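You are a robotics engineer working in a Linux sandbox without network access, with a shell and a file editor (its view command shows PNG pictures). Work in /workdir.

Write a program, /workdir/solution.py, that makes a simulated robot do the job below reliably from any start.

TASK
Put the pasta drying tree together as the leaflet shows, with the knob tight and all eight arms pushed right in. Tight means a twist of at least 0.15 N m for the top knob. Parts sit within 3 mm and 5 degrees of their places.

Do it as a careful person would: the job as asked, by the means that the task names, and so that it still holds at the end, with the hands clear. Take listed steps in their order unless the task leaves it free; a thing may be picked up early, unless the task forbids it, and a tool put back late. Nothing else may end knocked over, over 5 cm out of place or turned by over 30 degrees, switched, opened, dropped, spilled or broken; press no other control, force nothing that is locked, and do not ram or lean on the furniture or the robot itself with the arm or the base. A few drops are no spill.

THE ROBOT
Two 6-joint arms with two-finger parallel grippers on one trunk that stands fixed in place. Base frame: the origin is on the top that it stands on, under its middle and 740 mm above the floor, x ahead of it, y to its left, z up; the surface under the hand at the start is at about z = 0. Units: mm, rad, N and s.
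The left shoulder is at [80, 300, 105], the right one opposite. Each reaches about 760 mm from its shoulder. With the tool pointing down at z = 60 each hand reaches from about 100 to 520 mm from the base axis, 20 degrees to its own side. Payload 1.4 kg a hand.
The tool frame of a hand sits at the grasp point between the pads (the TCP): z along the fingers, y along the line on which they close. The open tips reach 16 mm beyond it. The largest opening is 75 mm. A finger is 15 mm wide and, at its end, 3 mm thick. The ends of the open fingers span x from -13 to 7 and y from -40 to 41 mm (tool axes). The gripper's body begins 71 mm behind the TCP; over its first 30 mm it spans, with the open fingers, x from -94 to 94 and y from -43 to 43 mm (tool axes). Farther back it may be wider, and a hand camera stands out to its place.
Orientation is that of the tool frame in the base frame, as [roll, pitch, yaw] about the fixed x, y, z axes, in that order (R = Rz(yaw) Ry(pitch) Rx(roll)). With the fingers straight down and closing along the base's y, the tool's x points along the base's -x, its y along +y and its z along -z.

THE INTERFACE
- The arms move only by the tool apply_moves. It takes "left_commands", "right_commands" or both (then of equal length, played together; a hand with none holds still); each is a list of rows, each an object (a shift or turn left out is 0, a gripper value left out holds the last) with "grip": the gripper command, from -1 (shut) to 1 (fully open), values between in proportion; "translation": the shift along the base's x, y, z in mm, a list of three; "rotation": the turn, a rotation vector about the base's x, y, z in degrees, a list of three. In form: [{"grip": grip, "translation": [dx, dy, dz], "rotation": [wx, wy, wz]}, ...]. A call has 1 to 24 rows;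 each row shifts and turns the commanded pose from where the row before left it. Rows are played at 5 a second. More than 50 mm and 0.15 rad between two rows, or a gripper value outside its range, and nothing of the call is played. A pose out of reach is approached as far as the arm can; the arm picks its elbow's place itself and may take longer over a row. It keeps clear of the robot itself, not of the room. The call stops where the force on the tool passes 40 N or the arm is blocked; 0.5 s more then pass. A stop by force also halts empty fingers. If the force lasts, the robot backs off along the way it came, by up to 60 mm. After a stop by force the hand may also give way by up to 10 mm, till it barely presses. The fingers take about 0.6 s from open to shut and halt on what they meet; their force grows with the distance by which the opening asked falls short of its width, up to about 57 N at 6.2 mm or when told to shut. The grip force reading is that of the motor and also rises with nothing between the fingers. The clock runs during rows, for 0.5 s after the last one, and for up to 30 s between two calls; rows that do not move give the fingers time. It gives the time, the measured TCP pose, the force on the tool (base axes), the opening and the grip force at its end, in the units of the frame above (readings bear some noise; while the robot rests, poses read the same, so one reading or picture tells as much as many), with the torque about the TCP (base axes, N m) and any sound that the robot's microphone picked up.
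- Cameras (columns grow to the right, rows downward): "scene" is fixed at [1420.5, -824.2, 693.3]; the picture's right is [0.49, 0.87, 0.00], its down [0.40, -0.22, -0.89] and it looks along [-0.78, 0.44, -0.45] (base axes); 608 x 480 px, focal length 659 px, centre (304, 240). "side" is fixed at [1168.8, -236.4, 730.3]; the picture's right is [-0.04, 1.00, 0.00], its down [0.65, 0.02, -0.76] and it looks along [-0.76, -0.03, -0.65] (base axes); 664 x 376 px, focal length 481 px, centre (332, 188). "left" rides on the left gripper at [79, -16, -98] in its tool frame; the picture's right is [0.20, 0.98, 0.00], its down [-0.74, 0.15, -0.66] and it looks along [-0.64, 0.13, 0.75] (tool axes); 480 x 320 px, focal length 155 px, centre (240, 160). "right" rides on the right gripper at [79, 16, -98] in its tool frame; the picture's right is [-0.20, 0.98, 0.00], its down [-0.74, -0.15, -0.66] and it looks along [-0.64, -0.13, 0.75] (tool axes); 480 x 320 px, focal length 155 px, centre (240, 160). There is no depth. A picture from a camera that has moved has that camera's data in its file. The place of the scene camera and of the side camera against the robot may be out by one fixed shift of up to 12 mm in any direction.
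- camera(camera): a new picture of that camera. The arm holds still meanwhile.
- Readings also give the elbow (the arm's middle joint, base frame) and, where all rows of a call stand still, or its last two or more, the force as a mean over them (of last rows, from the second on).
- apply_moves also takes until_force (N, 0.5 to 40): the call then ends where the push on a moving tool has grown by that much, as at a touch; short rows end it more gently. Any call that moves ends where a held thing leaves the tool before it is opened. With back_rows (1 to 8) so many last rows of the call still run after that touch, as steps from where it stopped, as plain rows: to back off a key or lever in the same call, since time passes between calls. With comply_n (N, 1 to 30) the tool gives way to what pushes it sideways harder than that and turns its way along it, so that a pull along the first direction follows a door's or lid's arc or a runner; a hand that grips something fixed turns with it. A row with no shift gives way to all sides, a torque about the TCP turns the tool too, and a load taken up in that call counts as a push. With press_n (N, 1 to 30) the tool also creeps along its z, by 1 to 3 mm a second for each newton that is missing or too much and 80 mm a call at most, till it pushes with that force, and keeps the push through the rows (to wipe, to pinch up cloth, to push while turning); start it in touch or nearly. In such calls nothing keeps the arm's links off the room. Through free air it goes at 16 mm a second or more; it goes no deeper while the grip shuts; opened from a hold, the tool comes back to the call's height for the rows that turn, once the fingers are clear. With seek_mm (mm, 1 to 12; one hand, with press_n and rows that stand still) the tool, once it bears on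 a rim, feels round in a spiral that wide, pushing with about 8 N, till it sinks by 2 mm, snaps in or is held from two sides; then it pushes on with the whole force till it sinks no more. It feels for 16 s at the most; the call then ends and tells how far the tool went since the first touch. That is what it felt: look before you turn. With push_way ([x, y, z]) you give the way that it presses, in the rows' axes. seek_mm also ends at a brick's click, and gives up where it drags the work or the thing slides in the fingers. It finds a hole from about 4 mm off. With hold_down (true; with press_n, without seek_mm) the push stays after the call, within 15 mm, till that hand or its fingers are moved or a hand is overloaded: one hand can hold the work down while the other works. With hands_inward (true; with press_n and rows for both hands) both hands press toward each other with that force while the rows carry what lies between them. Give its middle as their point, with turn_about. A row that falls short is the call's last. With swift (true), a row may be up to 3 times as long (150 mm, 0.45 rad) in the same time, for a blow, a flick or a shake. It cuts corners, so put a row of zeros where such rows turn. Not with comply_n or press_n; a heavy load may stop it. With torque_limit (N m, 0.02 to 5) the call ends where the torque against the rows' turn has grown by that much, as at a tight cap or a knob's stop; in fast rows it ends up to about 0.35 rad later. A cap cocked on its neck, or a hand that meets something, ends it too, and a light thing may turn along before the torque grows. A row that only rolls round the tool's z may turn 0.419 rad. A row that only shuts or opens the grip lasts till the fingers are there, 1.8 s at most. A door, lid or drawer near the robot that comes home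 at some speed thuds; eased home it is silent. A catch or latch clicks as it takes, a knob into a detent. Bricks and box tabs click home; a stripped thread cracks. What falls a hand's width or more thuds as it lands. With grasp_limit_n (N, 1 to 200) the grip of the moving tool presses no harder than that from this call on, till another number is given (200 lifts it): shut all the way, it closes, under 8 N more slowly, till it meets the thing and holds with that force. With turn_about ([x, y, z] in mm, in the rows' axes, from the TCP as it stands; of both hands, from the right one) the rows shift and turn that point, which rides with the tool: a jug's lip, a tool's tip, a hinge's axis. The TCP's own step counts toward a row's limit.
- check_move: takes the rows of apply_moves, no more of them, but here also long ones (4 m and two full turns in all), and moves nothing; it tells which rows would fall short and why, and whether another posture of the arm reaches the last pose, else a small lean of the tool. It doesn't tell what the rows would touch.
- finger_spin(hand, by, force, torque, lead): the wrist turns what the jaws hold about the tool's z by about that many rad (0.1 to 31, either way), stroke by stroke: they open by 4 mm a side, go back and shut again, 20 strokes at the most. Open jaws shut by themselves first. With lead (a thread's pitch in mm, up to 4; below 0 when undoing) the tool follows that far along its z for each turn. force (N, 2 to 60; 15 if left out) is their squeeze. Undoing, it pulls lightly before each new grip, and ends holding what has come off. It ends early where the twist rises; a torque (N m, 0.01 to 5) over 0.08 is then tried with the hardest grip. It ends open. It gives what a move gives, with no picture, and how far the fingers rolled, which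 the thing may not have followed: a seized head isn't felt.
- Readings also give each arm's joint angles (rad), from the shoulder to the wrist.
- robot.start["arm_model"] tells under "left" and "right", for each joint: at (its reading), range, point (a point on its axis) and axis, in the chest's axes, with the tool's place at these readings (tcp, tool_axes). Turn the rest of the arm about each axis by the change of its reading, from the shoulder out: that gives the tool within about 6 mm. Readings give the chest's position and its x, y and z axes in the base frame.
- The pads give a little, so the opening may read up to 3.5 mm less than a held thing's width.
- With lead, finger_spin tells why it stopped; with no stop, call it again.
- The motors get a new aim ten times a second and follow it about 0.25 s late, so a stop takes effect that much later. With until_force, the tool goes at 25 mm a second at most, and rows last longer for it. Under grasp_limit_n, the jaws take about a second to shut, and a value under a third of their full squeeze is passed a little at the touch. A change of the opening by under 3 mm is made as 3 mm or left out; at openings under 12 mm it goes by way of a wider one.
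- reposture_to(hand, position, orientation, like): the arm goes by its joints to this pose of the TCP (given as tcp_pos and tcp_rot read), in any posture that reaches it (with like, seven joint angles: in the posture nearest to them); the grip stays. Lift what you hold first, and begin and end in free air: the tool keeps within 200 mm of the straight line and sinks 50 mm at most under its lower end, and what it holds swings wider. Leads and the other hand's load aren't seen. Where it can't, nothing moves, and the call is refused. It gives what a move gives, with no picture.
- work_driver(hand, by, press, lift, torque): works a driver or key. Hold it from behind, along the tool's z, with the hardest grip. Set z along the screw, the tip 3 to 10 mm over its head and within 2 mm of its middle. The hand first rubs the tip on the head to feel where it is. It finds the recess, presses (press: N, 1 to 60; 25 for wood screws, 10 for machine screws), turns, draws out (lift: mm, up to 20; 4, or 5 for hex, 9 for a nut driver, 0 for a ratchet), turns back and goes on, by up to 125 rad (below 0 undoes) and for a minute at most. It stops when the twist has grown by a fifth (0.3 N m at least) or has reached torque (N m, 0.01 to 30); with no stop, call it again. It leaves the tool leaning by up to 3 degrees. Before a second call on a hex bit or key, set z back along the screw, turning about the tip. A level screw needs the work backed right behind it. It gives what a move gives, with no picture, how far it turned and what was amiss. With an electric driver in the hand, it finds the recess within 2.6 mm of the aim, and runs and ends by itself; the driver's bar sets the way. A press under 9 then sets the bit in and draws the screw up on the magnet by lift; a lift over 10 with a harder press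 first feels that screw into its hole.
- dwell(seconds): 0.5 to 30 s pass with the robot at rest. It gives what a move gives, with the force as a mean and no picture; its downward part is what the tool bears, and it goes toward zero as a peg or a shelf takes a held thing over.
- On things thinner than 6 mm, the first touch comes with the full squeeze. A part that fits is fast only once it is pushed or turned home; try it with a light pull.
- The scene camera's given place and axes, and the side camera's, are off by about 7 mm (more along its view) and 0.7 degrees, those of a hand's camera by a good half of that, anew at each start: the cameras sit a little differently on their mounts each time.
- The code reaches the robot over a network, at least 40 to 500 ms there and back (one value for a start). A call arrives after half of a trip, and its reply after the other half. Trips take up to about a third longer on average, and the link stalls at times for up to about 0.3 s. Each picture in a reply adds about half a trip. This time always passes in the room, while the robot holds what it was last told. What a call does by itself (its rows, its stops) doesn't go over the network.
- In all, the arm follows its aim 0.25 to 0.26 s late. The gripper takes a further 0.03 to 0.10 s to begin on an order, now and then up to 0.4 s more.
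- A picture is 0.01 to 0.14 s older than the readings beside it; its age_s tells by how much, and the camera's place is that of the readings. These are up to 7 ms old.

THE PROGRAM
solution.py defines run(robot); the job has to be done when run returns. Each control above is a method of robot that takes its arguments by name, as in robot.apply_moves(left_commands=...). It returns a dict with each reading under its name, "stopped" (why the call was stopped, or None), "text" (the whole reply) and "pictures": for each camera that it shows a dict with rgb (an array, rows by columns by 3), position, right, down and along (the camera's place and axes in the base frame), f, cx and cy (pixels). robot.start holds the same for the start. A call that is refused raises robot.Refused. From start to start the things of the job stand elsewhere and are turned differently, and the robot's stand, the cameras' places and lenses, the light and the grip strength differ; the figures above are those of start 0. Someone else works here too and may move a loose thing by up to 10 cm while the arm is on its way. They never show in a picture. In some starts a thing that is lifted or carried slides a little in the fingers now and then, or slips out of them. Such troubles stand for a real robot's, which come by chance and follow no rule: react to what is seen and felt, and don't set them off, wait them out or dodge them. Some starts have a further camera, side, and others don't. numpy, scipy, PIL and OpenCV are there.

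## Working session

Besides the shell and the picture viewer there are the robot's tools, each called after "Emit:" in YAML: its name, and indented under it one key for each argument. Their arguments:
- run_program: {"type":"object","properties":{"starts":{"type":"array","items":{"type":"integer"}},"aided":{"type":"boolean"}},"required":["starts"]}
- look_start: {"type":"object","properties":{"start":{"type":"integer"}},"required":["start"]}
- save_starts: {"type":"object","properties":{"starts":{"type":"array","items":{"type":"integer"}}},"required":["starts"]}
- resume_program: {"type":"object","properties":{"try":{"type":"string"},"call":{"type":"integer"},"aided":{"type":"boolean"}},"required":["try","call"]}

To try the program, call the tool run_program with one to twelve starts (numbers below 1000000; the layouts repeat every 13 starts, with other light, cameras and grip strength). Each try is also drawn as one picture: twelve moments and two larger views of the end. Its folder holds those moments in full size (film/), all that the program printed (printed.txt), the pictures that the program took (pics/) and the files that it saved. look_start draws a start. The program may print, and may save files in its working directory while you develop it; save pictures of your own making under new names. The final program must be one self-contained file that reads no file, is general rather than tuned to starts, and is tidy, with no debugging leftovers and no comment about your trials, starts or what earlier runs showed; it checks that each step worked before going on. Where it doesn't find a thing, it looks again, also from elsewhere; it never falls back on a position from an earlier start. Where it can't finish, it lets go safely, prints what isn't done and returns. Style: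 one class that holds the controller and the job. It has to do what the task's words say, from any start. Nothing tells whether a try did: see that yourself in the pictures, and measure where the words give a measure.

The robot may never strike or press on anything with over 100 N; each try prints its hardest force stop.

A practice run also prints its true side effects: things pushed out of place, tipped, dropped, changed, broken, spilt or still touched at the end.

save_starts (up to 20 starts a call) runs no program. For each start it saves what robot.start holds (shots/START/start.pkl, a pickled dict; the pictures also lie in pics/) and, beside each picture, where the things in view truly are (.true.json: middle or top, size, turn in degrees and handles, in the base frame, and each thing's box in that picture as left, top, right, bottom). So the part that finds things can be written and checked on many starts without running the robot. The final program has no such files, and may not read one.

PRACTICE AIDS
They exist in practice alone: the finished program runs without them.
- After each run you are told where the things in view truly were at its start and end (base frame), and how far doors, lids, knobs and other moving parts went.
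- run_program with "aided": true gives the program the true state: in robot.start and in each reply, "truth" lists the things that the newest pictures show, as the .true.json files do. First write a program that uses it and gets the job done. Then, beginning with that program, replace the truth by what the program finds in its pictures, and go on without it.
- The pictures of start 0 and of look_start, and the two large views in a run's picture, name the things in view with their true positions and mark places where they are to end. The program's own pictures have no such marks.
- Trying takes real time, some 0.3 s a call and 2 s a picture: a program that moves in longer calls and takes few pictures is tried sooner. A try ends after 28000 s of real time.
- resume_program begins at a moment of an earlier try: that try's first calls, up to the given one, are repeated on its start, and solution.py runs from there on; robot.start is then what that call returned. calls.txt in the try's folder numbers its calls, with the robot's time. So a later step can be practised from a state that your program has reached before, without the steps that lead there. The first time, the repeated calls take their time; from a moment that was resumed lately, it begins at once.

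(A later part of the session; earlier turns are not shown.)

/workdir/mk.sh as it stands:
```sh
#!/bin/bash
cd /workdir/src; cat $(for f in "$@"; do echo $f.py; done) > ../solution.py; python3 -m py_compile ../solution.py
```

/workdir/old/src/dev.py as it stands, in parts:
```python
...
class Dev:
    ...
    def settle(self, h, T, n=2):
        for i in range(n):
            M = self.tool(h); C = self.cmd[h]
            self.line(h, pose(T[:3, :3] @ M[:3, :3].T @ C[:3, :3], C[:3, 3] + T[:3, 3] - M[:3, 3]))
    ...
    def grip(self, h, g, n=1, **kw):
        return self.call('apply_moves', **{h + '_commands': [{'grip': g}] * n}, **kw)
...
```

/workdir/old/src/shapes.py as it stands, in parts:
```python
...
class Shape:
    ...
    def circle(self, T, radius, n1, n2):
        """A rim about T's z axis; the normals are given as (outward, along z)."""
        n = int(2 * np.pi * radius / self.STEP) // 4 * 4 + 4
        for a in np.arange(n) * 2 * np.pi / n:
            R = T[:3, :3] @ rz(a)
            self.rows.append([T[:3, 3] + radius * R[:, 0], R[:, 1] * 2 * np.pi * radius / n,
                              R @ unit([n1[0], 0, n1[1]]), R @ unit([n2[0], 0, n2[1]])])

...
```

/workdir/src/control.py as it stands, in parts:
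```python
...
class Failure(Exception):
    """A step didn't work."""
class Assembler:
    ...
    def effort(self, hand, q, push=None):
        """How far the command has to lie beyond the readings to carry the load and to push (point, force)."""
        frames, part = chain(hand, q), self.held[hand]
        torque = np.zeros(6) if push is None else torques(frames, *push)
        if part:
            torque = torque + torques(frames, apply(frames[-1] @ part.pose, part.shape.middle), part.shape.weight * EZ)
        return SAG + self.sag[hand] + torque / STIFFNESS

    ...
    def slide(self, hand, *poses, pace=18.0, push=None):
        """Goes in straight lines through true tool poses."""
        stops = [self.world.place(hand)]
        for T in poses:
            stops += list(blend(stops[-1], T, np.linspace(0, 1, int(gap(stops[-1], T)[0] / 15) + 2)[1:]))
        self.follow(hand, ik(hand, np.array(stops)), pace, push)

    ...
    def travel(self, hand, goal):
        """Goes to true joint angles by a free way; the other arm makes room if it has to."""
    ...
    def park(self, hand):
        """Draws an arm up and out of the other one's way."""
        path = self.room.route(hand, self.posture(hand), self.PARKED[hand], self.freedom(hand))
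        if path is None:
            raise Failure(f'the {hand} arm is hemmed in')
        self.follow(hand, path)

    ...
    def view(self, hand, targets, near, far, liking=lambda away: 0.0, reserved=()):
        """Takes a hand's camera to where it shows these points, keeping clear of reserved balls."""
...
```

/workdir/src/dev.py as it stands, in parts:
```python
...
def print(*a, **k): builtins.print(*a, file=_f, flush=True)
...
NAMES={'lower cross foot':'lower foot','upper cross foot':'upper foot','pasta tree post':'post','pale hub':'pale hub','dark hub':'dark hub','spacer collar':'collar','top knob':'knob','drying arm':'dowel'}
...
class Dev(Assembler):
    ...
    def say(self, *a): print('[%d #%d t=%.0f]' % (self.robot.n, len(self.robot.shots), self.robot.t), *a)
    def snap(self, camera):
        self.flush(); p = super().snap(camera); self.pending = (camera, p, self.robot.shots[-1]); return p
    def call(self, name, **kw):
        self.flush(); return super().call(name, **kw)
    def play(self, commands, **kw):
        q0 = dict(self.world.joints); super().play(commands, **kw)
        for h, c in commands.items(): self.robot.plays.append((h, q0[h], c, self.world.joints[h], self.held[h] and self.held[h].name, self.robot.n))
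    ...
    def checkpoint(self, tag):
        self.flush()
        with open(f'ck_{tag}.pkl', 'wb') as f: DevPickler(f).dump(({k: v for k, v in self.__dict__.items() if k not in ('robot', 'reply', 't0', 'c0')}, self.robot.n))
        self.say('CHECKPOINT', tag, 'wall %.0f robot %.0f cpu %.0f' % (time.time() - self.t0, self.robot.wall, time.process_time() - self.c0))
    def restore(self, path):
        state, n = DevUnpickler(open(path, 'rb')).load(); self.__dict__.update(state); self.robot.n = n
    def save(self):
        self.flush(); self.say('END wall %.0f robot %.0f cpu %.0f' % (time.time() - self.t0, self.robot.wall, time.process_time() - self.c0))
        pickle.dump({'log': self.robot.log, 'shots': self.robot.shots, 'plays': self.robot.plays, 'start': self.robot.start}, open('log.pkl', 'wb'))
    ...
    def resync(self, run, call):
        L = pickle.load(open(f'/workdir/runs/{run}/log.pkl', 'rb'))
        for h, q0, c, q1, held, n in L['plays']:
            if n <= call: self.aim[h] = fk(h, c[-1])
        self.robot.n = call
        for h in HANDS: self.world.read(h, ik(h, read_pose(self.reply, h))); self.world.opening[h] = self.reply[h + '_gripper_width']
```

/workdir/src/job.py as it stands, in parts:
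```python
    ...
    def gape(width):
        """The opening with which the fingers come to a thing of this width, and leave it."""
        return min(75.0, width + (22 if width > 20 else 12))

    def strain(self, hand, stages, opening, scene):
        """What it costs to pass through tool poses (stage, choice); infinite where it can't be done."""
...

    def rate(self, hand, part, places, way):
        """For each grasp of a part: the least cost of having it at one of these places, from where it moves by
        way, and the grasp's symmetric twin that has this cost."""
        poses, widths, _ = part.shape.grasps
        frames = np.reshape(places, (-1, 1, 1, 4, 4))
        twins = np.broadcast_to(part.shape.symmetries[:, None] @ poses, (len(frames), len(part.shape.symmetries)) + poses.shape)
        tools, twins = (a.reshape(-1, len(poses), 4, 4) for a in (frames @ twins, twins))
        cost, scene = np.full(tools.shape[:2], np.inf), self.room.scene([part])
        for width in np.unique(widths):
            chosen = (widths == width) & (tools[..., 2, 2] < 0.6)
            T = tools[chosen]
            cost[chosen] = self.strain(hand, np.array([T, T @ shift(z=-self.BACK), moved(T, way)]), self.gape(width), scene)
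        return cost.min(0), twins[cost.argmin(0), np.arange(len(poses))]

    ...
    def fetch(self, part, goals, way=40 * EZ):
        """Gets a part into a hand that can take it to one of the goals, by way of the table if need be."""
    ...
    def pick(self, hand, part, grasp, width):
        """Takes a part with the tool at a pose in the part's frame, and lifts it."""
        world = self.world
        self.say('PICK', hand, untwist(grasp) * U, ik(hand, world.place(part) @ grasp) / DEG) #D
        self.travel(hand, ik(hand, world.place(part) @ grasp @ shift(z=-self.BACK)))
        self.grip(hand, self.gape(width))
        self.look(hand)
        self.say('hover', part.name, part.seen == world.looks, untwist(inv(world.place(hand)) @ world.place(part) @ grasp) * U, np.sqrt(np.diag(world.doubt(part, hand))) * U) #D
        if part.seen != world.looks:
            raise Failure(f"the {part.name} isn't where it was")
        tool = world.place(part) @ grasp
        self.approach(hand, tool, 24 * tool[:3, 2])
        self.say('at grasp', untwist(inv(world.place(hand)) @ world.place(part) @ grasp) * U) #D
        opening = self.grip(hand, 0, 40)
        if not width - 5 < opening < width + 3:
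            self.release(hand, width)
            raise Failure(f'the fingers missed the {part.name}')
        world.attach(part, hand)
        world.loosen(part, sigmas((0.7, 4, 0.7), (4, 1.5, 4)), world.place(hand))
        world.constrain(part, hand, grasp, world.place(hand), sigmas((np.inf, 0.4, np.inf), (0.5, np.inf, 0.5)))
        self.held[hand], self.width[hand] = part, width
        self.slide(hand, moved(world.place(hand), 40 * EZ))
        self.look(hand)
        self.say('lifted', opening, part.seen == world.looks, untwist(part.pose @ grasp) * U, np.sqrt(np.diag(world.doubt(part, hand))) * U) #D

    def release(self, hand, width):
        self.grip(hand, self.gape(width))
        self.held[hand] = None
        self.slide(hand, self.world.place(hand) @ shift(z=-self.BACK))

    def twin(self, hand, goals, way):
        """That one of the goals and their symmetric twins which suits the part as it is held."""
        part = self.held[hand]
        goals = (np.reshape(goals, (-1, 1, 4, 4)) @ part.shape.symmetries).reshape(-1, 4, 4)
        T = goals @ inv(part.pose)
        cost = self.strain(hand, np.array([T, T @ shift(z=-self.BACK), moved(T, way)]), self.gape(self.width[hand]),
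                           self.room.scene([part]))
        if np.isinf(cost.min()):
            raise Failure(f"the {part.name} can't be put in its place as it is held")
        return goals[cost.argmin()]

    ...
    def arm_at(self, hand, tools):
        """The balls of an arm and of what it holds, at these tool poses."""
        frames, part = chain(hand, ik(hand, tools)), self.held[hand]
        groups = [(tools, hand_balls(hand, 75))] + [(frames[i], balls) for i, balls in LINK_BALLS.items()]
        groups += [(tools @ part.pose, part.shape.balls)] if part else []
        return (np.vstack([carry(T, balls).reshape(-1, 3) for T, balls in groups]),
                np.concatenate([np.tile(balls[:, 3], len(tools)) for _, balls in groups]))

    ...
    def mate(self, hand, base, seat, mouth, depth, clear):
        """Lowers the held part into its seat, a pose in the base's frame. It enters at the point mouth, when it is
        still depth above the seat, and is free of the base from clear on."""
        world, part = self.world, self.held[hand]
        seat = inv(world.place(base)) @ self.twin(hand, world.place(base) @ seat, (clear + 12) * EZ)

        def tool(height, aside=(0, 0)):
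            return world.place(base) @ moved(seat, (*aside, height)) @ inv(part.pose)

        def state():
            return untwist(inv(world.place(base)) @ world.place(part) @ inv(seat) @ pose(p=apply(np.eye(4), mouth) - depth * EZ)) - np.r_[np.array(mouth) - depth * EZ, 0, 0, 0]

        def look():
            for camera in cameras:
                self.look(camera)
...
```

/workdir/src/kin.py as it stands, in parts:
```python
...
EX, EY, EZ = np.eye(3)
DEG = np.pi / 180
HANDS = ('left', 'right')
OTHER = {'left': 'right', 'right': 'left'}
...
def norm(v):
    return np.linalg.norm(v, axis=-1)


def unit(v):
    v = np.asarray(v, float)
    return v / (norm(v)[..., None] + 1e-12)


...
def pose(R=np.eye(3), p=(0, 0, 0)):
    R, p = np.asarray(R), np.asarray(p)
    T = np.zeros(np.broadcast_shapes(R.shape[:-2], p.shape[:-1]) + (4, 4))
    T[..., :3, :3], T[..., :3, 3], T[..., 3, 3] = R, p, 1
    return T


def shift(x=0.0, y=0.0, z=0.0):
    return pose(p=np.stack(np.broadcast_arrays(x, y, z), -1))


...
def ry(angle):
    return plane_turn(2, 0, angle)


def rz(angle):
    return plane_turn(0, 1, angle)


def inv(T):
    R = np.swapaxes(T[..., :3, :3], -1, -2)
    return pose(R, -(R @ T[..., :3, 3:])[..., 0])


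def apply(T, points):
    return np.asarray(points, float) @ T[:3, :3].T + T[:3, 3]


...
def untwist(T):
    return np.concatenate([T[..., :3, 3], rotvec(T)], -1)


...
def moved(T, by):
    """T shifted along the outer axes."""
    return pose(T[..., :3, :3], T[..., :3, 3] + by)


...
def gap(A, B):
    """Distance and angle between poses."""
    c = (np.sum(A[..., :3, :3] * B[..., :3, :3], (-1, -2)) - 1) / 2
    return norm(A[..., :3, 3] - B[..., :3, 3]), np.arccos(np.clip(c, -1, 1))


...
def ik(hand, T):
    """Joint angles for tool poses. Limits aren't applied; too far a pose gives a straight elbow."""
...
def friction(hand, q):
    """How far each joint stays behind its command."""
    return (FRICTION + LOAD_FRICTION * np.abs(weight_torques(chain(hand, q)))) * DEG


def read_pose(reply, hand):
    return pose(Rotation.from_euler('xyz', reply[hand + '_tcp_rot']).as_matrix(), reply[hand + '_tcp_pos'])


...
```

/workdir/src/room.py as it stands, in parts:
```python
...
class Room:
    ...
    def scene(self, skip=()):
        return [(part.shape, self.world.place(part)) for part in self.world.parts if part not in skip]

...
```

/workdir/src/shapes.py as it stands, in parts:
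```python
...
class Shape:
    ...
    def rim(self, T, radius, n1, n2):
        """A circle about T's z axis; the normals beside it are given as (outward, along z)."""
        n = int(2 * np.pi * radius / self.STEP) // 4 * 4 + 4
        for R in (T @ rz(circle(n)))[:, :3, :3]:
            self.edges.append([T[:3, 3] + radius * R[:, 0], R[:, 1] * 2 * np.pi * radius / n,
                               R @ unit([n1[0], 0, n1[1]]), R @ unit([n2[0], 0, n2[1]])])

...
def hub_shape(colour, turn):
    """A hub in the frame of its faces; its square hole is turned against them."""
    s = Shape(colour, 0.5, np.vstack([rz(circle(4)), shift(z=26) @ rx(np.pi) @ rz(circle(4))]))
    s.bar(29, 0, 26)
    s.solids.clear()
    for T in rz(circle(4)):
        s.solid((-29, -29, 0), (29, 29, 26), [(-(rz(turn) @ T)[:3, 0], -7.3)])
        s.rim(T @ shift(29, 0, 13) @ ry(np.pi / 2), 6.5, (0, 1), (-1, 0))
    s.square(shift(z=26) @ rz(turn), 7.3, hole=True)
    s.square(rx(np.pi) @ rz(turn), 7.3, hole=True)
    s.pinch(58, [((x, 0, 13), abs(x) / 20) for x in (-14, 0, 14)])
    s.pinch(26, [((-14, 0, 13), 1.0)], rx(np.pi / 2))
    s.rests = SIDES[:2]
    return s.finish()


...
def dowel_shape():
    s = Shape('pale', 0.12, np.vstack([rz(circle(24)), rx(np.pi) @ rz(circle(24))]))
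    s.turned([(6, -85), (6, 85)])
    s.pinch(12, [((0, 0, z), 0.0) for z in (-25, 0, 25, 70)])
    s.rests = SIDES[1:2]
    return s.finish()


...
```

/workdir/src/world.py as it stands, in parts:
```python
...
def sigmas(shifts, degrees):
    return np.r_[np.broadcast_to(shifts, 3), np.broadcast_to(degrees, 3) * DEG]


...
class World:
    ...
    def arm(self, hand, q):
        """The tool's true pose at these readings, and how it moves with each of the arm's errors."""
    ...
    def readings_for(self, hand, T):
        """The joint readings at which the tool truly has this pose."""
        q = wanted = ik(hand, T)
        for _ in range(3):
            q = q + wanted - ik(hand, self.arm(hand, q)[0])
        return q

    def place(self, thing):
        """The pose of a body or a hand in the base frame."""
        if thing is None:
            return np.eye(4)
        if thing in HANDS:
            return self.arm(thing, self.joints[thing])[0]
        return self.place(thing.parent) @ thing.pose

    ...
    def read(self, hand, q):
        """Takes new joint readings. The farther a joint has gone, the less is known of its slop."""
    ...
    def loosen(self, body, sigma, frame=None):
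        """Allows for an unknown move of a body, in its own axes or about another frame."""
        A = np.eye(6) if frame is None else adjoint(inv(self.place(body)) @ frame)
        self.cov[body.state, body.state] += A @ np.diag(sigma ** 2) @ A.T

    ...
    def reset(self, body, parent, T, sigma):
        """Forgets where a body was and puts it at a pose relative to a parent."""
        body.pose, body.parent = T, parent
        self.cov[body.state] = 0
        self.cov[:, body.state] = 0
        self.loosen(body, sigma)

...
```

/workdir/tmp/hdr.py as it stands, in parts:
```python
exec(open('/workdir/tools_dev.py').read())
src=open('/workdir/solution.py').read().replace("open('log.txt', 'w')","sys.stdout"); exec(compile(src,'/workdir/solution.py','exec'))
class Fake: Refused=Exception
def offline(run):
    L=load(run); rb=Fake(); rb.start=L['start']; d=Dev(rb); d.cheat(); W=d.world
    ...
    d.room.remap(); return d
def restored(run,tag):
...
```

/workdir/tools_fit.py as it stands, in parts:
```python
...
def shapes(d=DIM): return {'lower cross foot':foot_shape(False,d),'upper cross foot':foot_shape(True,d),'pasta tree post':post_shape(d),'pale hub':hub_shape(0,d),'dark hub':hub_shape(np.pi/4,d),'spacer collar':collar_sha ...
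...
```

Emit:
resume_program:
  try: "016_start4"
  call: 429
  aided: true

```text
start 4: the program ran to its end; ended at 1062 s after 19 calls; force stops 0; side effects: tree knob is still touched; picture: runs/025_start4/film.png
truly, at the start (base frame, mm): lower cross foot middle [258.0, -188.0, 15.0], turned 29.0 degrees; upper cross foot middle [237.0, -33.0, 15.0], turned -169.0 degrees; pasta tree post middle [213.0, -524.0, 14.0], turned 80.0 degrees; pale hub middle [210.0, -359.0, 13.0], turned -81.0 degrees; drying arm middle [286.0, -733.0, 18.0], turned 102.0 degrees; drying arm middle [280.0, -701.0, 18.0], turned 102.0 degrees; drying arm middle [273.0, -670.0, 18.0], turned 102.0 degrees; drying arm middle [266.0, -639.0, 18.0], turned 102.0 degrees; dark hub middle [138.0, -751.0, 13.0], turned -150.0 degrees; drying arm middle [276.0, 57.0, 18.0], turned 95.0 degrees; drying arm middle [273.0, 89.0, 18.0], turned 95.0 degrees; drying arm middle [270.0, 121.0, 18.0], turned 95.0 degrees; drying arm middle [267.0, 153.0, 18.0], turned 95.0 degrees; spacer collar middle [104.0, 97.0, 15.0], turned 165.0 degrees; top knob middle [311.0, 218.0, 18.0], turned 149.0 degrees; dowel rest middle [272.0, 104.0, 8.0], turned -175.0 degrees
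truly, at the end (base frame, mm): lower cross foot middle [304.0, -94.0, 15.0], turned -3.0 degrees; upper cross foot middle [304.0, -94.0, 15.0], turned -93.0 degrees; pasta tree post middle [303.0, -95.0, 152.0], turned -4.0 degrees; pale hub middle [303.0, -96.0, 223.0], turned -4.0 degrees; drying arm middle [286.0, -733.0, 18.0], turned 102.0 degrees; drying arm middle [280.0, -701.0, 18.0], turned 102.0 degrees; drying arm middle [273.0, -670.0, 18.0], turned 102.0 degrees; drying arm middle [266.0, -639.0, 18.0], turned 102.0 degrees; dark hub middle [303.0, -97.0, 279.0], turned 40.0 degrees; drying arm middle [276.0, 57.0, 18.0], turned 95.0 degrees; drying arm middle [273.0, 89.0, 18.0], turned 95.0 degrees; drying arm middle [270.0, 121.0, 18.0], turned 95.0 degrees; drying arm middle [267.0, 153.0, 18.0], turned 95.0 degrees; spacer collar middle [303.0, -97.0, 251.0], turned 98.0 degrees; top knob middle [302.0, -97.0, 310.0], turned -179.0 degrees; dowel rest middle [272.0, 104.0, 8.0], turned -175.0 degrees
```

```bash
cd /workdir && W=300 ./lg 025_start4 | tail -40
```

```text
[439 #2 t=1036] pressed 0 [-0.2, 0.5, -0.1] [ 0.51 -0.4 0.41] ('lower foot', ([304.0, -94.0, 15.0], -3.0, 0)) ('upper foot', ([304.0, -94.0, 15.0], -93.0, 0)) ('post', ([304.0, -94.0, 152.0], -4.0, 0)) ('knob', ([304.0, -94.0, 309.0], -179.0, 0))
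[441 #3 t=1040] lifted 0 [-0.7, 0.0, -3.6] [ 0.29 -0.73 12.99] ('lower foot', ([304.0, -94.0, 15.0], -3.0, 0)) ('upper foot', ([304.0, -94.0, 15.0], -93.0, 0)) ('post', ([304.0, -94.0, 164.0], -4.0, 0)) ('knob', ([304.0, -95.0, 321.0], -179.0, 0))
[444 #4 t=1048] pressed 10 [1.8, 1.4, 9.3] [-0.93 -1.14 -2.76] ('lower foot', ([304.0, -94.0, 15.0], -3.0, 0)) ('upper foot', ([304.0, -94.0, 15.0], -93.0, 0)) ('post', ([304.0, -94.0, 152.0], -4.0, 0)) ('knob', ([304.0, -94.0, 309.0], -179.0, 0))
[446 #5 t=1053] lifted 10 [0.8, -1.2, -4.5] [ 0.02 -0.37 12.31] ('lower foot', ([304.0, -94.0, 15.0], -3.0, 0)) ('upper foot', ([304.0, -94.0, 15.0], -93.0, 0)) ('post', ([304.0, -94.0, 163.0], -4.0, 0)) ('knob', ([304.0, -95.0, 320.0], -179.0, 0))
 | 448 apply_moves stopped in row 14 (right hand): the arm was blocked; the commanded pose is now the measured one ['stops so far: 1', 'stopped in row 14 (right hand): the arm was blocked; the commanded pose is now the measured one']
 d.play({H: np.vstack([np.linspace(ik(H, d.aim[H]), c, 6)[1:], c + np.outer(d.DITHER[14:], friction(H, c))])})
 q0 = dict(self.world.joints); super().play(commands, **kw)
 raise Failure(f"a move was cut short ({reply['stopped']})")
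<run_path>.Failure: a move was cut short (stopped in row 14 (right hand): the arm was blocked; the commanded pose is now the measured one)

[448 #5 t=1061] END wall 69 robot 68 cpu 1
```

```bash
cd /workdir && cat > src/x2.py <<'EOF'

def run(robot):
    d = Dev(robot)
    try:
        d.restore('/workdir/runs/016_start4/ck_screwed.pkl'); W = d.world; d.resync('025_start4', 438)
        knob, post = d.part['knob'], d.part['post']; H = 'right'
        def true():
            d.snap('scene'); return [(n, *d.true(n)) for n in ('lower foot', 'upper foot', 'post', 'knob')]
        q = W.joints[H]; T = W.place(H); p = apply(W.place(knob), (0, 0, 22))
        for F in (20, 30):
            d.call('apply_moves', right_commands=[{'translation': [0, 0, 0]}] * 24, press_n=F, push_way=[0, 0, -1], hold_down=True)
            d.say('pressed', F, d.reply[H + '_ft_force'], (W.place(H) - T)[:3, 3], *true())
            d.call('apply_moves', right_commands=[{'translation': [0, 0, 0]}] * 24, press_n=F, push_way=[0, 0, -1])
            d.say('pressed', F, d.reply[H + '_ft_force'], (W.place(H) - T)[:3, 3], *true())
            d.call('dwell', seconds=1); d.say('after', d.reply[H + '_ft_force'], (W.place(H) - T)[:3, 3])
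            for k in range(8):
                d.call('apply_moves', right_commands=[{'translation': [0, 0, 3]}] * 3 + [{'translation': [0, 0, 0]}] * 2)
                d.say('up', F, d.reply[H + '_ft_force'], (W.place(H) - T)[:3, 3], *true())
                if (W.place(H) - T)[2, 3] > 5: break
    except Exception:
        print(traceback.format_exc())
    finally:
        d.save()
EOF
./mk.sh kin shapes picture world room control job knob dev x2; sed -n 436,440p runs/025_start4/calls.txt
```

```text
436 1031.7 s apply_moves
437 1032.0 s check_move
438 1035.6 s apply_moves
439 1035.9 s camera
440 1040.1 s apply_moves
```

Emit:
resume_program:
  try: "025_start4"
  call: 438
  aided: true

```text
start 4: the program ran to its end; ended at 1088 s after 30 calls; force stops 0; side effects: tree knob is still touched; picture: runs/026_start4/film.png
truly, at the start (base frame, mm): lower cross foot middle [258.0, -188.0, 15.0], turned 29.0 degrees; upper cross foot middle [237.0, -33.0, 15.0], turned -169.0 degrees; pasta tree post middle [213.0, -524.0, 14.0], turned 80.0 degrees; pale hub middle [210.0, -359.0, 13.0], turned -81.0 degrees; drying arm middle [286.0, -733.0, 18.0], turned 102.0 degrees; drying arm middle [280.0, -701.0, 18.0], turned 102.0 degrees; drying arm middle [273.0, -670.0, 18.0], turned 102.0 degrees; drying arm middle [266.0, -639.0, 18.0], turned 102.0 degrees; dark hub middle [138.0, -751.0, 13.0], turned -150.0 degrees; drying arm middle [276.0, 57.0, 18.0], turned 95.0 degrees; drying arm middle [273.0, 89.0, 18.0], turned 95.0 degrees; drying arm middle [270.0, 121.0, 18.0], turned 95.0 degrees; drying arm middle [267.0, 153.0, 18.0], turned 95.0 degrees; spacer collar middle [104.0, 97.0, 15.0], turned 165.0 degrees; top knob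 middle [311.0, 218.0, 18.0], turned 149.0 degrees; dowel rest middle [272.0, 104.0, 8.0], turned -175.0 degrees
truly, at the end (base frame, mm): lower cross foot middle [305.0, -91.0, 15.0], turned -4.0 degrees; upper cross foot middle [305.0, -91.0, 15.0], turned -94.0 degrees; pasta tree post middle [308.0, -91.0, 152.0], turned -3.0 degrees; pale hub middle [310.0, -91.0, 223.0], turned -3.0 degrees; drying arm middle [286.0, -733.0, 18.0], turned 102.0 degrees; drying arm middle [280.0, -701.0, 18.0], turned 102.0 degrees; drying arm middle [273.0, -670.0, 18.0], turned 102.0 degrees; drying arm middle [266.0, -639.0, 18.0], turned 102.0 degrees; dark hub middle [311.0, -91.0, 279.0], turned 42.0 degrees; drying arm middle [276.0, 57.0, 18.0], turned 95.0 degrees; drying arm middle [273.0, 89.0, 18.0], turned 95.0 degrees; drying arm middle [270.0, 121.0, 18.0], turned 95.0 degrees; drying arm middle [267.0, 153.0, 18.0], turned 95.0 degrees; spacer collar middle [310.0, -91.0, 251.0], turned 99.0 degrees; top knob middle [311.0, -91.0, 310.0], turned -177.0 degrees; dowel rest middle [272.0, 104.0, 8.0], turned -175.0 degrees
```

```bash
cd /workdir && W=400 ./lg 026_start4 | tail -40
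```

```text
[440 #1 t=1041] pressed 20 [0.3, 0.8, 9.5] [10.95 6.37 -5.71] ('lower foot', ([303.0, -94.0, 15.0], -3.0, 0)) ('upper foot', ([304.0, -94.0, 15.0], -93.0, 0)) ('post', ([309.0, -92.0, 153.0], -3.0, 2)) ('knob', ([314.0, -90.0, 310.0], -178.0, 2))
 | 441 apply_moves stopped in row 24 (right hand): the arm was blocked; the commanded pose is now the measured one ['stops so far: 1', 'stopped in row 24 (right hand): the arm was blocked; the commanded pose is now the measured one']
[442 #2 t=1048] pressed 20 [-2.1, -1.3, 2.7] [15.44 9.17 -1.35] ('lower foot', ([304.0, -94.0, 15.0], -3.0, 0)) ('upper foot', ([304.0, -94.0, 15.0], -93.0, 0)) ('post', ([311.0, -90.0, 153.0], -2.0, 4)) ('knob', ([320.0, -86.0, 310.0], -177.0, 4))
 | 443 dwell None ['stops so far: 1']
[443 #2 t=1050] after [-2.9, -1.3, 1.1] [15.44 9.38 -0.64]
 | 444 apply_moves None ['stops so far: 1']
[445 #3 t=1052] up 20 [-2.6, -1.3, -2.2] [16.73 10.27 -0.24] ('lower foot', ([304.0, -94.0, 15.0], -3.0, 0)) ('upper foot', ([304.0, -94.0, 15.0], -93.0, 0)) ('post', ([312.0, -90.0, 153.0], -3.0, 4)) ('knob', ([321.0, -85.0, 310.0], -177.0, 4))
 | 446 apply_moves None ['stops so far: 1']
[447 #4 t=1054] up 20 [-2.8, -2.3, -3.6] [16.81 11.1 -0.12] ('lower foot', ([304.0, -94.0, 15.0], -3.0, 0)) ('upper foot', ([304.0, -94.0, 15.0], -93.0, 0)) ('post', ([312.0, -89.0, 153.0], -3.0, 4)) ('knob', ([321.0, -84.0, 310.0], -177.0, 4))
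 | 448 apply_moves None ['stops so far: 1']
[449 #5 t=1057] up 20 [-2.8, -2.3, -4.2] [17.61 11.84 0.3 ] ('lower foot', ([304.0, -94.0, 16.0], -3.0, 0)) ('upper foot', ([304.0, -93.0, 15.0], -93.0, 0)) ('post', ([312.0, -88.0, 153.0], -3.0, 4)) ('knob', ([322.0, -83.0, 310.0], -178.0, 4))
 | 450 apply_moves None ['stops so far: 1']
[451 #6 t=1059] up 20 [-2.1, -1.4, -5.0] [18.6 11.87 0.85] ('lower foot', ([304.0, -93.0, 16.0], -3.0, 0)) ('upper foot', ([304.0, -93.0, 16.0], -93.0, 1)) ('post', ([313.0, -88.0, 154.0], -3.0, 4)) ('knob', ([322.0, -82.0, 311.0], -178.0, 4))
 | 452 apply_moves None ['stops so far: 1']
[453 #7 t=1061] up 20 [-1.6, -1.7, -6.0] [18.49 12.51 1.69] ('lower foot', ([304.0, -93.0, 16.0], -4.0, 1)) ('upper foot', ([305.0, -92.0, 16.0], -94.0, 1)) ('post', ([313.0, -88.0, 154.0], -4.0, 4)) ('knob', ([322.0, -82.0, 311.0], -178.0, 4))
 | 454 apply_moves None ['stops so far: 1']
[455 #8 t=1064] up 20 [-1.7, -2.9, -6.6] [18.59 13.26 2.54] ('lower foot', ([304.0, -92.0, 17.0], -4.0, 1)) ('upper foot', ([305.0, -92.0, 17.0], -94.0, 1)) ('post', ([313.0, -87.0, 155.0], -4.0, 4)) ('knob', ([323.0, -82.0, 311.0], -178.0, 4))
 | 456 apply_moves None ['stops so far: 1']
[457 #9 t=1066] up 20 [-1.5, -2.5, -8.8] [19.39 14.3 3.59] ('lower foot', ([304.0, -92.0, 18.0], -4.0, 1)) ('upper foot', ([305.0, -92.0, 17.0], -94.0, 1)) ('post', ([313.0, -87.0, 155.0], -4.0, 4)) ('knob', ([324.0, -81.0, 312.0], -178.0, 4))
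 | 458 apply_moves None ['stops so far: 1']
[459 #10 t=1068] up 20 [-1.1, -2.0, -10.3] [19.79 13.7 8.37] ('lower foot', ([304.0, -92.0, 16.0], -4.0, 0)) ('upper foot', ([304.0, -92.0, 16.0], -94.0, 1)) ('post', ([313.0, -87.0, 160.0], -4.0, 4)) ('knob', ([323.0, -81.0, 317.0], -178.0, 4))
 | 460 apply_moves None ['stops so far: 1']
[461 #11 t=1074] pressed 30 [0.5, 1.4, 5.2] [17.23 9.8 4.88] ('lower foot', ([304.0, -92.0, 15.0], -4.0, 0)) ('upper foot', ([305.0, -91.0, 15.0], -94.0, 0)) ('post', ([312.0, -88.0, 159.0], -4.0, 3)) ('knob', ([321.0, -85.0, 316.0], -178.0, 3))
 | 462 apply_moves None ['stops so far: 1']
[463 #12 t=1080] pressed 30 [-6.8, -2.9, 18.1] [ 5.76 2.91 -4.02] ('lower foot', ([305.0, -91.0, 15.0], -4.0, 0)) ('upper foot', ([305.0, -91.0, 15.0], -94.0, 0)) ('post', ([307.0, -92.0, 152.0], -3.0, 1)) ('knob', ([310.0, -92.0, 310.0], -177.0, 1))
 | 464 dwell None ['stops so far: 1']
[464 #12 t=1083] after [-6.2, -4.0, 17.1] [ 5.76 2.92 -4.01]
 | 465 apply_moves stopped in row 5 (right hand): the arm was blocked (hand on something outside); the commanded pose is now the measured one ['stops so far: 2', 'stopped in row 5 (right hand): the arm was blocked (hand on something outside); the commanded pose is now the measured one']
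[466 #13 t=1085] up 30 [-2.1, -1.7, 1.5] [3.65 1.13 4.12] ('lower foot', ([305.0, -91.0, 15.0], -4.0, 0)) ('upper foot', ([305.0, -91.0, 15.0], -94.0, 0)) ('post', ([308.0, -91.0, 152.0], -3.0, 1)) ('knob', ([310.0, -92.0, 310.0], -177.0, 1))
 | 467 apply_moves None ['stops so far: 2']
[468 #14 t=1087] up 30 [-0.8, 0.7, -3.2] [4.32 2.22 5.09] ('lower foot', ([305.0, -91.0, 15.0], -4.0, 0)) ('upper foot', ([305.0, -91.0, 15.0], -94.0, 0)) ('post', ([308.0, -91.0, 152.0], -3.0, 1)) ('knob', ([311.0, -91.0, 310.0], -177.0, 1))
[468 #14 t=1087] END wall 118 robot 117 cpu 1
```

```bash
cd /workdir && cat > src/x2.py <<'EOF'

def run(robot):
    d = Dev(robot)
    try:
        d.restore('/workdir/runs/023_start4/ck_poke.pkl'); W = d.world
        knob, post, hub = d.part['knob'], d.part['post'], d.part['pale hub']
        socket, seat, hand = d.ex['socket'], d.ex['seat'], d.ex['hand']; out = (W.place(hub) @ socket)[:3, 2]; H = 'left'
        dowel = d.dowels[3]
        def true():
            d.snap('left'); t = [t for t in d.true('dowel') if t[0][2] > 100][0]; h = d.true('pale hub')[0]
            return 'true depth %.1f' % (114 - norm(np.array(t[0]) - h[0])), t, h
        qh = W.joints[H]; ph = apply(W.place(hub), (0, 0, 13)); G = W.place(hand)
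        for F, up in ((10, 0), (10, 4), (10, 8), (18, 8), (26, 8), (31, 8), (34, 8), (37, 8), (20, 8), (5, 8), (-1, 8)):
            T = moved(G, up * EZ + (8 * out if F < 0 else 0)); q = W.readings_for(hand, T); end = apply(T, (7, 0, -14))
            c = {hand: q + d.effort(hand, q, (end, -F * out)), H: qh + d.effort(H, qh, (ph, F * out))}
            try: d.play({h: np.vstack([np.linspace(ik(h, d.aim[h]), c[h], 4)[1:], c[h] + np.outer(d.DITHER[18:], friction(h, c[h]))]) for h in HANDS})
            except Failure as e: print(e)
            d.say(F, up, d.reply[hand + '_ft_force'], d.reply[H + '_ft_force'], (W.place(H) - W.arm(H, qh)[0])[:3, 3], (W.place(hand) - T)[:3, 3], gap(d.aim[hand], read_pose(d.reply, hand)), gap(d.aim[H], read_pose(d.reply, H)), *true())
        for k in (25, 45):
            r = d.call('apply_moves', right_commands=[{'translation': (25 * out).tolist()}, {}, {}, {'translation': (-(25 + k) * out).tolist()}, {'translation': (k * out).tolist()}, {}, {}], swift=True)
            d.say('blow', k, r['stopped'], *true())
    except Exception:
        print(traceback.format_exc())
    finally:
        d.save()
EOF
./mk.sh kin shapes picture world room control job knob dev x2
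```

```text
(no output)
```

Emit:
resume_program:
  try: "023_start4"
  call: 520
  aided: true

```text
start 4: the program ran to its end; ended at 1276 s after 26 calls; force stops 0; side effects: tree hub1 is still touched; picture: runs/027_start4/film.png
truly, at the start (base frame, mm): lower cross foot middle [258.0, -188.0, 15.0], turned 29.0 degrees; upper cross foot middle [237.0, -33.0, 15.0], turned -169.0 degrees; pasta tree post middle [213.0, -524.0, 14.0], turned 80.0 degrees; pale hub middle [210.0, -359.0, 13.0], turned -81.0 degrees; drying arm middle [286.0, -733.0, 18.0], turned 102.0 degrees; drying arm middle [280.0, -701.0, 18.0], turned 102.0 degrees; drying arm middle [273.0, -670.0, 18.0], turned 102.0 degrees; drying arm middle [266.0, -639.0, 18.0], turned 102.0 degrees; dark hub middle [138.0, -751.0, 13.0], turned -150.0 degrees; drying arm middle [276.0, 57.0, 18.0], turned 95.0 degrees; drying arm middle [273.0, 89.0, 18.0], turned 95.0 degrees; drying arm middle [270.0, 121.0, 18.0], turned 95.0 degrees; drying arm middle [267.0, 153.0, 18.0], turned 95.0 degrees; spacer collar middle [104.0, 97.0, 15.0], turned 165.0 degrees; top knob middle [311.0, 218.0, 18.0], turned 149.0 degrees; dowel rest middle [272.0, 104.0, 8.0], turned -175.0 degrees
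truly, at the end (base frame, mm): lower cross foot middle [302.0, -90.0, 15.0], turned -5.0 degrees; upper cross foot middle [303.0, -91.0, 15.0], turned -95.0 degrees; pasta tree post middle [303.0, -95.0, 153.0], turned -4.0 degrees; pale hub middle [304.0, -97.0, 223.0], turned -4.0 degrees; drying arm middle [286.0, -733.0, 18.0], turned 102.0 degrees; drying arm middle [280.0, -701.0, 18.0], turned 102.0 degrees; drying arm middle [273.0, -670.0, 18.0], turned 102.0 degrees; drying arm middle [298.0, -194.0, 217.0], turned 173.0 degrees; dark hub middle [304.0, -99.0, 279.0], turned 40.0 degrees; drying arm middle [276.0, 57.0, 18.0], turned 95.0 degrees; drying arm middle [273.0, 89.0, 18.0], turned 95.0 degrees; drying arm middle [270.0, 121.0, 18.0], turned 95.0 degrees; drying arm middle [267.0, 153.0, 18.0], turned 95.0 degrees; spacer collar middle [304.0, -99.0, 251.0], turned 98.0 degrees; top knob middle [304.0, -100.0, 310.0], turned -179.0 degrees; dowel rest middle [272.0, 104.0, 8.0], turned -175.0 degrees
```

```bash
cd /workdir && W=330 ./lg 027_start4 | grep -v "stops so far: .'\]" | tail -40
```

```text
[522 #1 t=1242] 10 0 [-1.2, -7.9, -2.0] [0.2, 11.1, -0.3] [-0.82 -0.81 0.28] [-0.12 1.53 0.08] ((36.92227362650413), (0.17517309913347215)) ((16.69421187857994), (0.044840699775536515)) true depth 16.8 ([295.0, -198.0, 218.0], 175.0, 94) ([299.0, -101.0, 223.0], -5.0, 1)
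[524 #2 t=1245] 10 4 [-2.0, -9.2, -1.8] [0.2, 10.6, 0.1] [-0.71 -0.91 0.18] [-0.32 1.14 -1.43] ((37.688233880402514), (0.17539420622882393)) ((16.73241488092943), (0.04423524242890689)) true depth 16.8 ([295.0, -198.0, 219.0], 176.0, 93) ([300.0, -101.0, 223.0], -5.0, 1)
[526 #3 t=1248] 10 8 [-2.4, -7.8, -2.4] [0.2, 9.9, 0.4] [-0.61 -0.91 0.19] [ 0.37 1.15 -0.35] ((37.62742850617916), (0.17578986288172882)) ((16.792661053151694), (0.046573759373611745)) true depth 16.9 ([295.0, -198.0, 222.0], 177.0, 91) ([300.0, -101.0, 223.0], -5.0, 1)
[528 #4 t=1251] 18 8 [-3.3, -16.1, -3.0] [0.2, 19.4, -0.2] [-1.12 -1.31 0.48] [-0.62 2.57 -0.31] ((62.34494195125255), (0.30310976300753084)) ((28.909304318064034), (0.07917831723237505)) true depth 16.9 ([295.0, -198.0, 222.0], 177.0, 91) ([300.0, -101.0, 223.0], -5.0, 1)
[530 #5 t=1254] 26 8 [-2.7, -21.6, -2.2] [0.7, 24.4, 0.6] [-1.55 -2.22 0.77] [-1.7 4.21 -0.55] ((86.59751011444162), (0.4308142815276441)) ((40.893454991096235), (0.1162623132707881)) true depth 16.8 ([295.0, -198.0, 221.0], 176.0, 91) ([301.0, -101.0, 223.0], -5.0, 1)
[532 #6 t=1257] 31 8 [-3.3, -27.5, -1.6] [1.5, 29.6, -0.9] [-1.25 -2.62 0.97] [-3.5 5.4 -1.1] ((101.18022458251514), (0.5105116574954416)) ((48.913502259736426), (0.1409193896116134)) true depth 16.7 ([295.0, -198.0, 221.0], 175.0, 91) ([302.0, -101.0, 223.0], -4.0, 1)
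 | 533 apply_moves stopped in row 6 (right hand): the arm was blocked (hand on something outside); the commanded pose is now the measured one ['stops so far: 1', 'stopped in row 6 (right hand): the arm was blocked (hand on something outside); the commanded pose is now the measured one']
a move was cut short (stopped in row 6 (right hand): the arm was blocked (hand on something outside); the commanded pose is now the measured one)
[534 #7 t=1259] 34 8 [-0.1, -1.9, -0.6] [0.7, 1.3, -0.1] [ 1.5 -0.9 0.02] [-3.34 0.61 -2. ] ((0.0), (2.9802322387695312e-08)) ((0.0), (0.0)) true depth 16.7 ([295.0, -198.0, 221.0], 175.0, 91) ([302.0, -101.0, 223.0], -4.0, 1)
 | 535 apply_moves stopped in row 9 (right hand): the arm was blocked (hand on something outside); the commanded pose is now the measured one ['stops so far: 2', 'stopped in row 9 (right hand): the arm was blocked (hand on something outside); the commanded pose is now the measured one']
a move was cut short (stopped in row 9 (right hand): the arm was blocked (hand on something outside); the commanded pose is now the measured one)
[536 #8 t=1262] 37 8 [-0.3, -3.2, -1.0] [0.4, 2.9, -0.7] [ 1.3 -1. 0.11] [-2.98 1.3 -0.18] ((0.0), (0.0)) ((0.0), (3.6500241499888574e-08)) true depth 16.7 ([295.0, -198.0, 222.0], 176.0, 91) ([302.0, -101.0, 223.0], -4.0, 1)
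[538 #9 t=1265] 20 8 [-1.2, -24.4, 1.5] [1.6, 22.0, -0.3] [-0.04 -1.81 0.89] [-2.82 4.14 0.06] ((66.84778231584085), (0.33648467824518996)) ((32.39535411287579), (0.09871504806473444)) true depth 16.7 ([295.0, -198.0, 222.0], 176.0, 91) ([302.0, -101.0, 223.0], -4.0, 1)
[540 #10 t=1268] 5 8 [0.2, -7.0, 0.8] [0.1, 5.9, -0.4] [ 1.39 -0.6 0.11] [-3.14 1.05 0.51] ((20.252412680859145), (0.09712194573191825)) ((10.349964510009793), (0.03752430173117905)) true depth 16.7 ([295.0, -198.0, 222.0], 176.0, 91) ([302.0, -101.0, 223.0], -4.0, 1)
[542 #11 t=1271] -1 8 [-1.3, 0.8, -2.5] [0.7, -0.8, -0.8] [ 1.91 -0.19 -0.18] [-3.13 5.57 1.62] ((4.698955417603753), (0.02498354531501574)) ((2.4050404625125155), (0.013022446843642269)) true depth 16.6 ([295.0, -198.0, 217.0], 173.0, 94) ([302.0, -101.0, 223.0], -4.0, 1)
[544 #12 t=1273] blow 25 None true depth 16.6 ([296.0, -196.0, 217.0], 173.0, 94) ([302.0, -99.0, 223.0], -4.0, 1)
[546 #13 t=1276] blow 45 None true depth 16.6 ([298.0, -194.0, 217.0], 173.0, 95) ([304.0, -97.0, 223.0], -4.0, 2)
[546 #13 t=1276] END wall 95 robot 94 cpu 1
```

```bash
cd /workdir
cat tools_truth.py; cat > tmp/p1.py <<'EOF'
exec(open('/workdir/tmp/hdr.py').read())
d=restored('016_start4','screwed'); W=d.world
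post=d.part['post']; dow=d.dowels[0]; sh=dow.shape
poses,widths,costs=sh.grasps; print(len(poses))
for hub in ('pale hub','dark hub'):
  for hand in HANDS:
    start=d.rate(hand,d.dowels[0 if hand=='right' else 4],W.place(d.dowels[0 if hand=='right' else 4]),40*EZ)[0]
    row=[]
    for a in np.arange(0,360,22.5):
        c=W.place(d.part[hub])[:3,3]
        S=pose(p=c)@rz(a*DEG)@shift(29,0,13)@ry(np.pi/2); out=S[:3,2]
        goal=S@shift(z=68)
        tools=(goal@sh.symmetries[:,None]@poses); ok=(tools[...,:3,0]@out<-0.3)&(tools[...,2,2]<0.6)
        T=tools[ok]; cost=np.full(ok.shape,np.inf)
        cost[ok]=d.strain(hand,np.array([T,T@shift(z=-40),moved(T,30*out)]),24,[s for s in d.room.scene([dow]) ])
        row.append((cost.min(0)+start+costs).min())
    print(hub,hand,np.array(row))
EOF
./py tmp/p1.py
```

```text
import json,glob,pickle,numpy as np
def truth(s):
    T={}
    for f in glob.glob(f'/workdir/shots/{s}/pics/*.true.json'):
        for t in json.load(open(f))['things']:
            T[(t['name'],tuple(t['centre']))]=t
    return sorted(T.values(),key=lambda t:(t['name'],t['centre']))
if __name__=='__main__':
    for s in list(range(12))+[25,14,15,38]:
        print('---',s)
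        arms=[t for t in truth(s) if t['name']=='drying arm']
        for t in truth(s):
            if t['name']!='drying arm': print(' ',t['name'],t['centre'],t['yaw'], t['size'] if s in(0,1,14,15) else '',end=';')
        print('\n   arms',[(t['centre'][:2],t['yaw']) for t in arms][::3])
893
pale hub left [ 1.73  1.73  1.73  1.77  3.3  11.75  8.74  2.5   1.79  1.73  1.73  1.73  1.99  2.42  2.61  1.96]
pale hub right [2.91 3.36 4.11 3.13 2.91 2.91 2.91 4.02  inf  inf  inf  inf 5.05 2.91 2.91 2.91]
dark hub left [ 1.73  1.73  1.73  1.9   4.08 11.84 12.68  2.5   1.9   1.73  1.73  1.73  2.04  5.16  3.34  1.97]
dark hub right [3.05 4.   5.29 3.28 2.91 2.91 2.91 6.01  inf  inf  inf  inf 4.92 2.93 2.91 2.91]
```

```bash
cd /workdir && python3 - <<'EOF'
import re
s=open('src/job.py').read()
s=s.replace('''    def rate(self, hand, part, places, way):
        """For each grasp of a part: the least cost of having it at one of these places, from where it moves by
        way, and the grasp's symmetric twin that has this cost."""''','''    def rate(self, hand, part, places, way):
        """For each grasp of a part: the least cost of having it at one of these places, from where it moves by
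        way, and the grasp's symmetric twin that has this cost."""''')
s=s.replace('''            chosen = (widths == width) & (tools[..., 2, 2] < 0.6)
            T = tools[chosen]
            cost[chosen] = self.strain(hand, np.array([T, T @ shift(z=-self.BACK), moved(T, way)]), self.gape(width), scene)
''','''            chosen = (widths == width) & (tools[..., 2, 2] < 0.6)
            cost[chosen] = self.fitness(hand, tools[chosen], way, width, scene)
''')
s=s.replace('''    def rate(self, hand, part, places, way):''','''    def fitness(self, hand, tools, way, width, scene):
        """The cost of tool poses at which a part is taken or left. If it moves sideways, the camera has to lead."""
        cost, leads = np.full(len(tools), np.inf), (tools[:, :2, 0] @ way[:2] <= -0.4 * norm(way[:2]))
        T = tools[leads]
        cost[leads] = self.strain(hand, np.array([T, T @ shift(z=-self.BACK), moved(T, way)]), self.gape(width), scene)
        return cost

    def rate(self, hand, part, places, way):''')
s=s.replace('''        T = goals @ inv(part.pose)
        cost = self.strain(hand, np.array([T, T @ shift(z=-self.BACK), moved(T, way)]), self.gape(self.width[hand]),
                           self.room.scene([part]))
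''','''        cost = self.fitness(hand, goals @ inv(part.pose), way, self.width[hand], self.room.scene([part]))
''')
s=s.replace("opening = self.grip(hand, 0, 40)","opening = self.grip(hand, 0, 8 if part in self.dowels else 40)")
s=s.replace("(clear + 12) * EZ)\n\n        def tool","(clear + 12) * EZ)\n\n        def tool")
open('src/job.py','w').write(s)
s=open('src/shapes.py').read()
s=s.replace("s.rim(T @ shift(29, 0, 13) @ ry(np.pi / 2), 6.5, (0, 1), (-1, 0))","s.rim(T @ shift(28.3, 0, 13) @ ry(np.pi / 2), 6.5, (0, 1), (-1, 0))")
s=s.replace("[((0, 0, z), 0.0) for z in (-25, 0, 25, 70)]","[((0, 0, z), abs(z) / 25) for z in (-25, 0, 25)]")
open('src/shapes.py','w').write(s)
EOF
cat > src/arms.py <<'EOF'

    # ------------------------------------------------------------ the arms of the tree

    SOCKETS = rz(circle(4)) @ shift(29, 0, 13) @ ry(np.pi / 2)
    DEPTH = 17

    def jog(self, lean=1.0, slide=0.7):
        """Allows for the tree having been nudged: the post leans in its feet, and these slide."""
        world, post = self.world, self.part['post']
        world.loosen(post, sigmas(0.1, (lean, lean, 0.4 * lean)), world.place(post) @ shift(z=28))
        world.loosen(self.part['lower foot'], sigmas((slide, slide, 0), (0, 0, 0.5 * slide)))

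    def creep(self, hand, T):
        """Slides to a true pose and learns how far the arm lags on such a move."""
        self.slide(hand, T)
        self.sag[hand] += 0.8 * np.clip(self.world.readings_for(hand, T) - self.world.joints[hand], -DEG, DEG)

    def plant(self, hand, hub, socket):
        """Pushes the held arm into a socket."""
        world, dowel = self.world, self.held[hand]
        mouth = world.place(hub) @ socket
        seat = inv(mouth) @ self.twin(hand, mouth @ shift(z=85 - self.DEPTH), 40 * mouth[:3, 2])
        tip = apply(inv(seat), -self.DEPTH * EZ)

        def tool(depth, at=None):
            return (world.place(hub) @ socket if at is None else at) @ moved(seat, (self.DEPTH - depth) * EZ) @ inv(dowel.pose)

        def state():
            return apply(inv(world.place(hub) @ socket) @ world.place(dowel), tip)

        def look():
            for camera in cameras:
                self.look(camera)
                self.say('   look', camera, [p.seen == world.looks for p in (dowel, hub)], state(), self.truth_in(hub, socket)) #D

        self.say('PLANT', hand, hub.name, mouth[:3, 2], ik(hand, tool(0)) / DEG, untwist(dowel.pose) * U) #D
        self.travel(hand, ik(hand, tool(-30)))
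        points = apply(mouth, [(0, 0, 2), (0, 0, 14), (0, 0, 40)])
        own = unit(apply(tool(0) @ world.cameras[hand].pose, (0, 0, 0)) - mouth[:3, 3])
        own = unit(np.cross(own, mouth[:3, 2]))
        watched = self.view(OTHER[hand], points, 110, 240, lambda away: 3 * (away @ own) ** 2 - 3 * (away @ mouth[:3, 2] - 0.45) ** 2,
                            [self.arm_at(hand, np.array([tool(-30), tool(25), tool(20) @ shift(z=-self.BACK)]))])
        cameras = [hand] + [OTHER[hand]] * watched
        self.checkpoint('plant%d' % sum(d.fitted for d in self.dowels)) #D
        for attempt in range(4):
            self.creep(hand, tool(-18))
            look()
            self.creep(hand, tool(-10))
            self.say('  at -10', state()) #D
            self.creep(hand, tool(-5))
            self.say('  at -5', state()) #D
            look()
            self.creep(hand, tool(-1.5))
            self.say('  at -1.5', state()) #D
            upright = world.place(hub) @ socket
            self.slide(hand, tool(8, upright))
            self.say('  at 8', state(), self.reply[hand + '_ft_force']) #D
            self.jog()
            world.loosen(dowel, sigmas(0.2, (0.2, 1, 0.2)), world.place(hand))
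            look()
            if state()[2] < -4:
                break
            self.slide(hand, tool(-28, upright))
            self.jog()
        else:
            raise Failure("an arm doesn't go in")
        for over in (4, 9):
            self.settle(hand, tool(self.DEPTH + over, upright), rounds=1, learn=False)
            self.say('  pushed', over, state(), self.reply[hand + '_ft_force']) #D
            self.jog()
            world.loosen(dowel, sigmas(0.5, (0.2, 1, 0.2)), world.place(hand))
            look()
            if state()[2] < 1 - self.DEPTH:
                break
        level = socket @ shift(z=-8)
        world.reset(dowel, hub, level @ ry(3 * DEG) @ inv(level) @ socket @ seat, sigmas((0.2, 0.2, 1.5), 0.1))
        world.loosen(dowel, sigmas(0, (1, 1, 0)), world.place(hub) @ level)
        self.release(hand, 12)
        self.jog()
        look()
        dowel.fitted = True
EOF
cat >> src/dev.py <<'EOF'
    def truth_in(self, hub, socket):
        h = [t for t in self.robot.truth or () if NAMES.get(t['name']) == hub.name]
        if not h: return ''
        c = np.array(h[0]['centre']); e = (self.world.place(hub) @ socket @ shift(z=70))[:3, 3]
        t = min((t for t in self.robot.truth if t['name'] == 'drying arm'), key=lambda t: norm(np.array(t['centre']) - e), default=None)
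        return t and 'TRUE depth %.1f dowel %s %s %s hub %s %s %s' % (114 - norm(np.array(t['centre']) - c), t['centre'], t['yaw'], t['tilt'], h[0]['centre'], h[0]['yaw'], h[0]['tilt'])
EOF
cat > src/x2.py <<'EOF'

def run(robot):
    d = Dev(robot)
    try:
        d.restore('/workdir/runs/016_start4/ck_screwed.pkl'); W = d.world
        for b in W.parts:
            if b.name == 'dowel': b.shape = sh = globals().setdefault('DS', dowel_shape())
            if 'hub' in b.name: b.shape = hub_shape(b.name[:4], 0 if b.name[0] == 'p' else np.pi / 4)
        d.slide('right', moved(W.place('right'), 30 * EZ)); d.park('right')
        for hub, k, i in (('pale hub', 1, 4), ('pale hub', 2, 5), ('pale hub', 3, 6), ('pale hub', 0, 3)):
            hub = d.part[hub]; S = W.place(hub) @ d.SOCKETS
            k = np.argmax(S[:, :3, 2] @ rz(k * np.pi / 2)[:3, 0])
            hand = d.fetch(d.dowels[i], S[k] @ shift(z=68), 40 * S[k, :3, 2])
            d.plant(hand, hub, d.SOCKETS[k]); d.checkpoint('planted%d' % i)
    except Exception:
        print(traceback.format_exc())
    finally:
        d.save()
EOF
./mk.sh kin shapes picture world room control job knob arms dev x2; ./py - <<'EOF'
exec(open('/workdir/tmp/hdr.py').read())
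d=restored('016_start4','screwed'); print([ (b.pose[:3,3]) for b in d.dowels])
EOF
```

```text
[array([ 286.69, -735.04,   18.09]), array([ 279.91, -703.46,   18.09]), array([ 273.12, -671.84,   18.08]), array([ 266.1 , -640.47,   18.13]), array([275.93,  58.93,  18.04]), array([273.09,  90.95,  18.03]), array([270.15, 122.93,  18.02]), array([266.85, 154.92,  18.16])]
```

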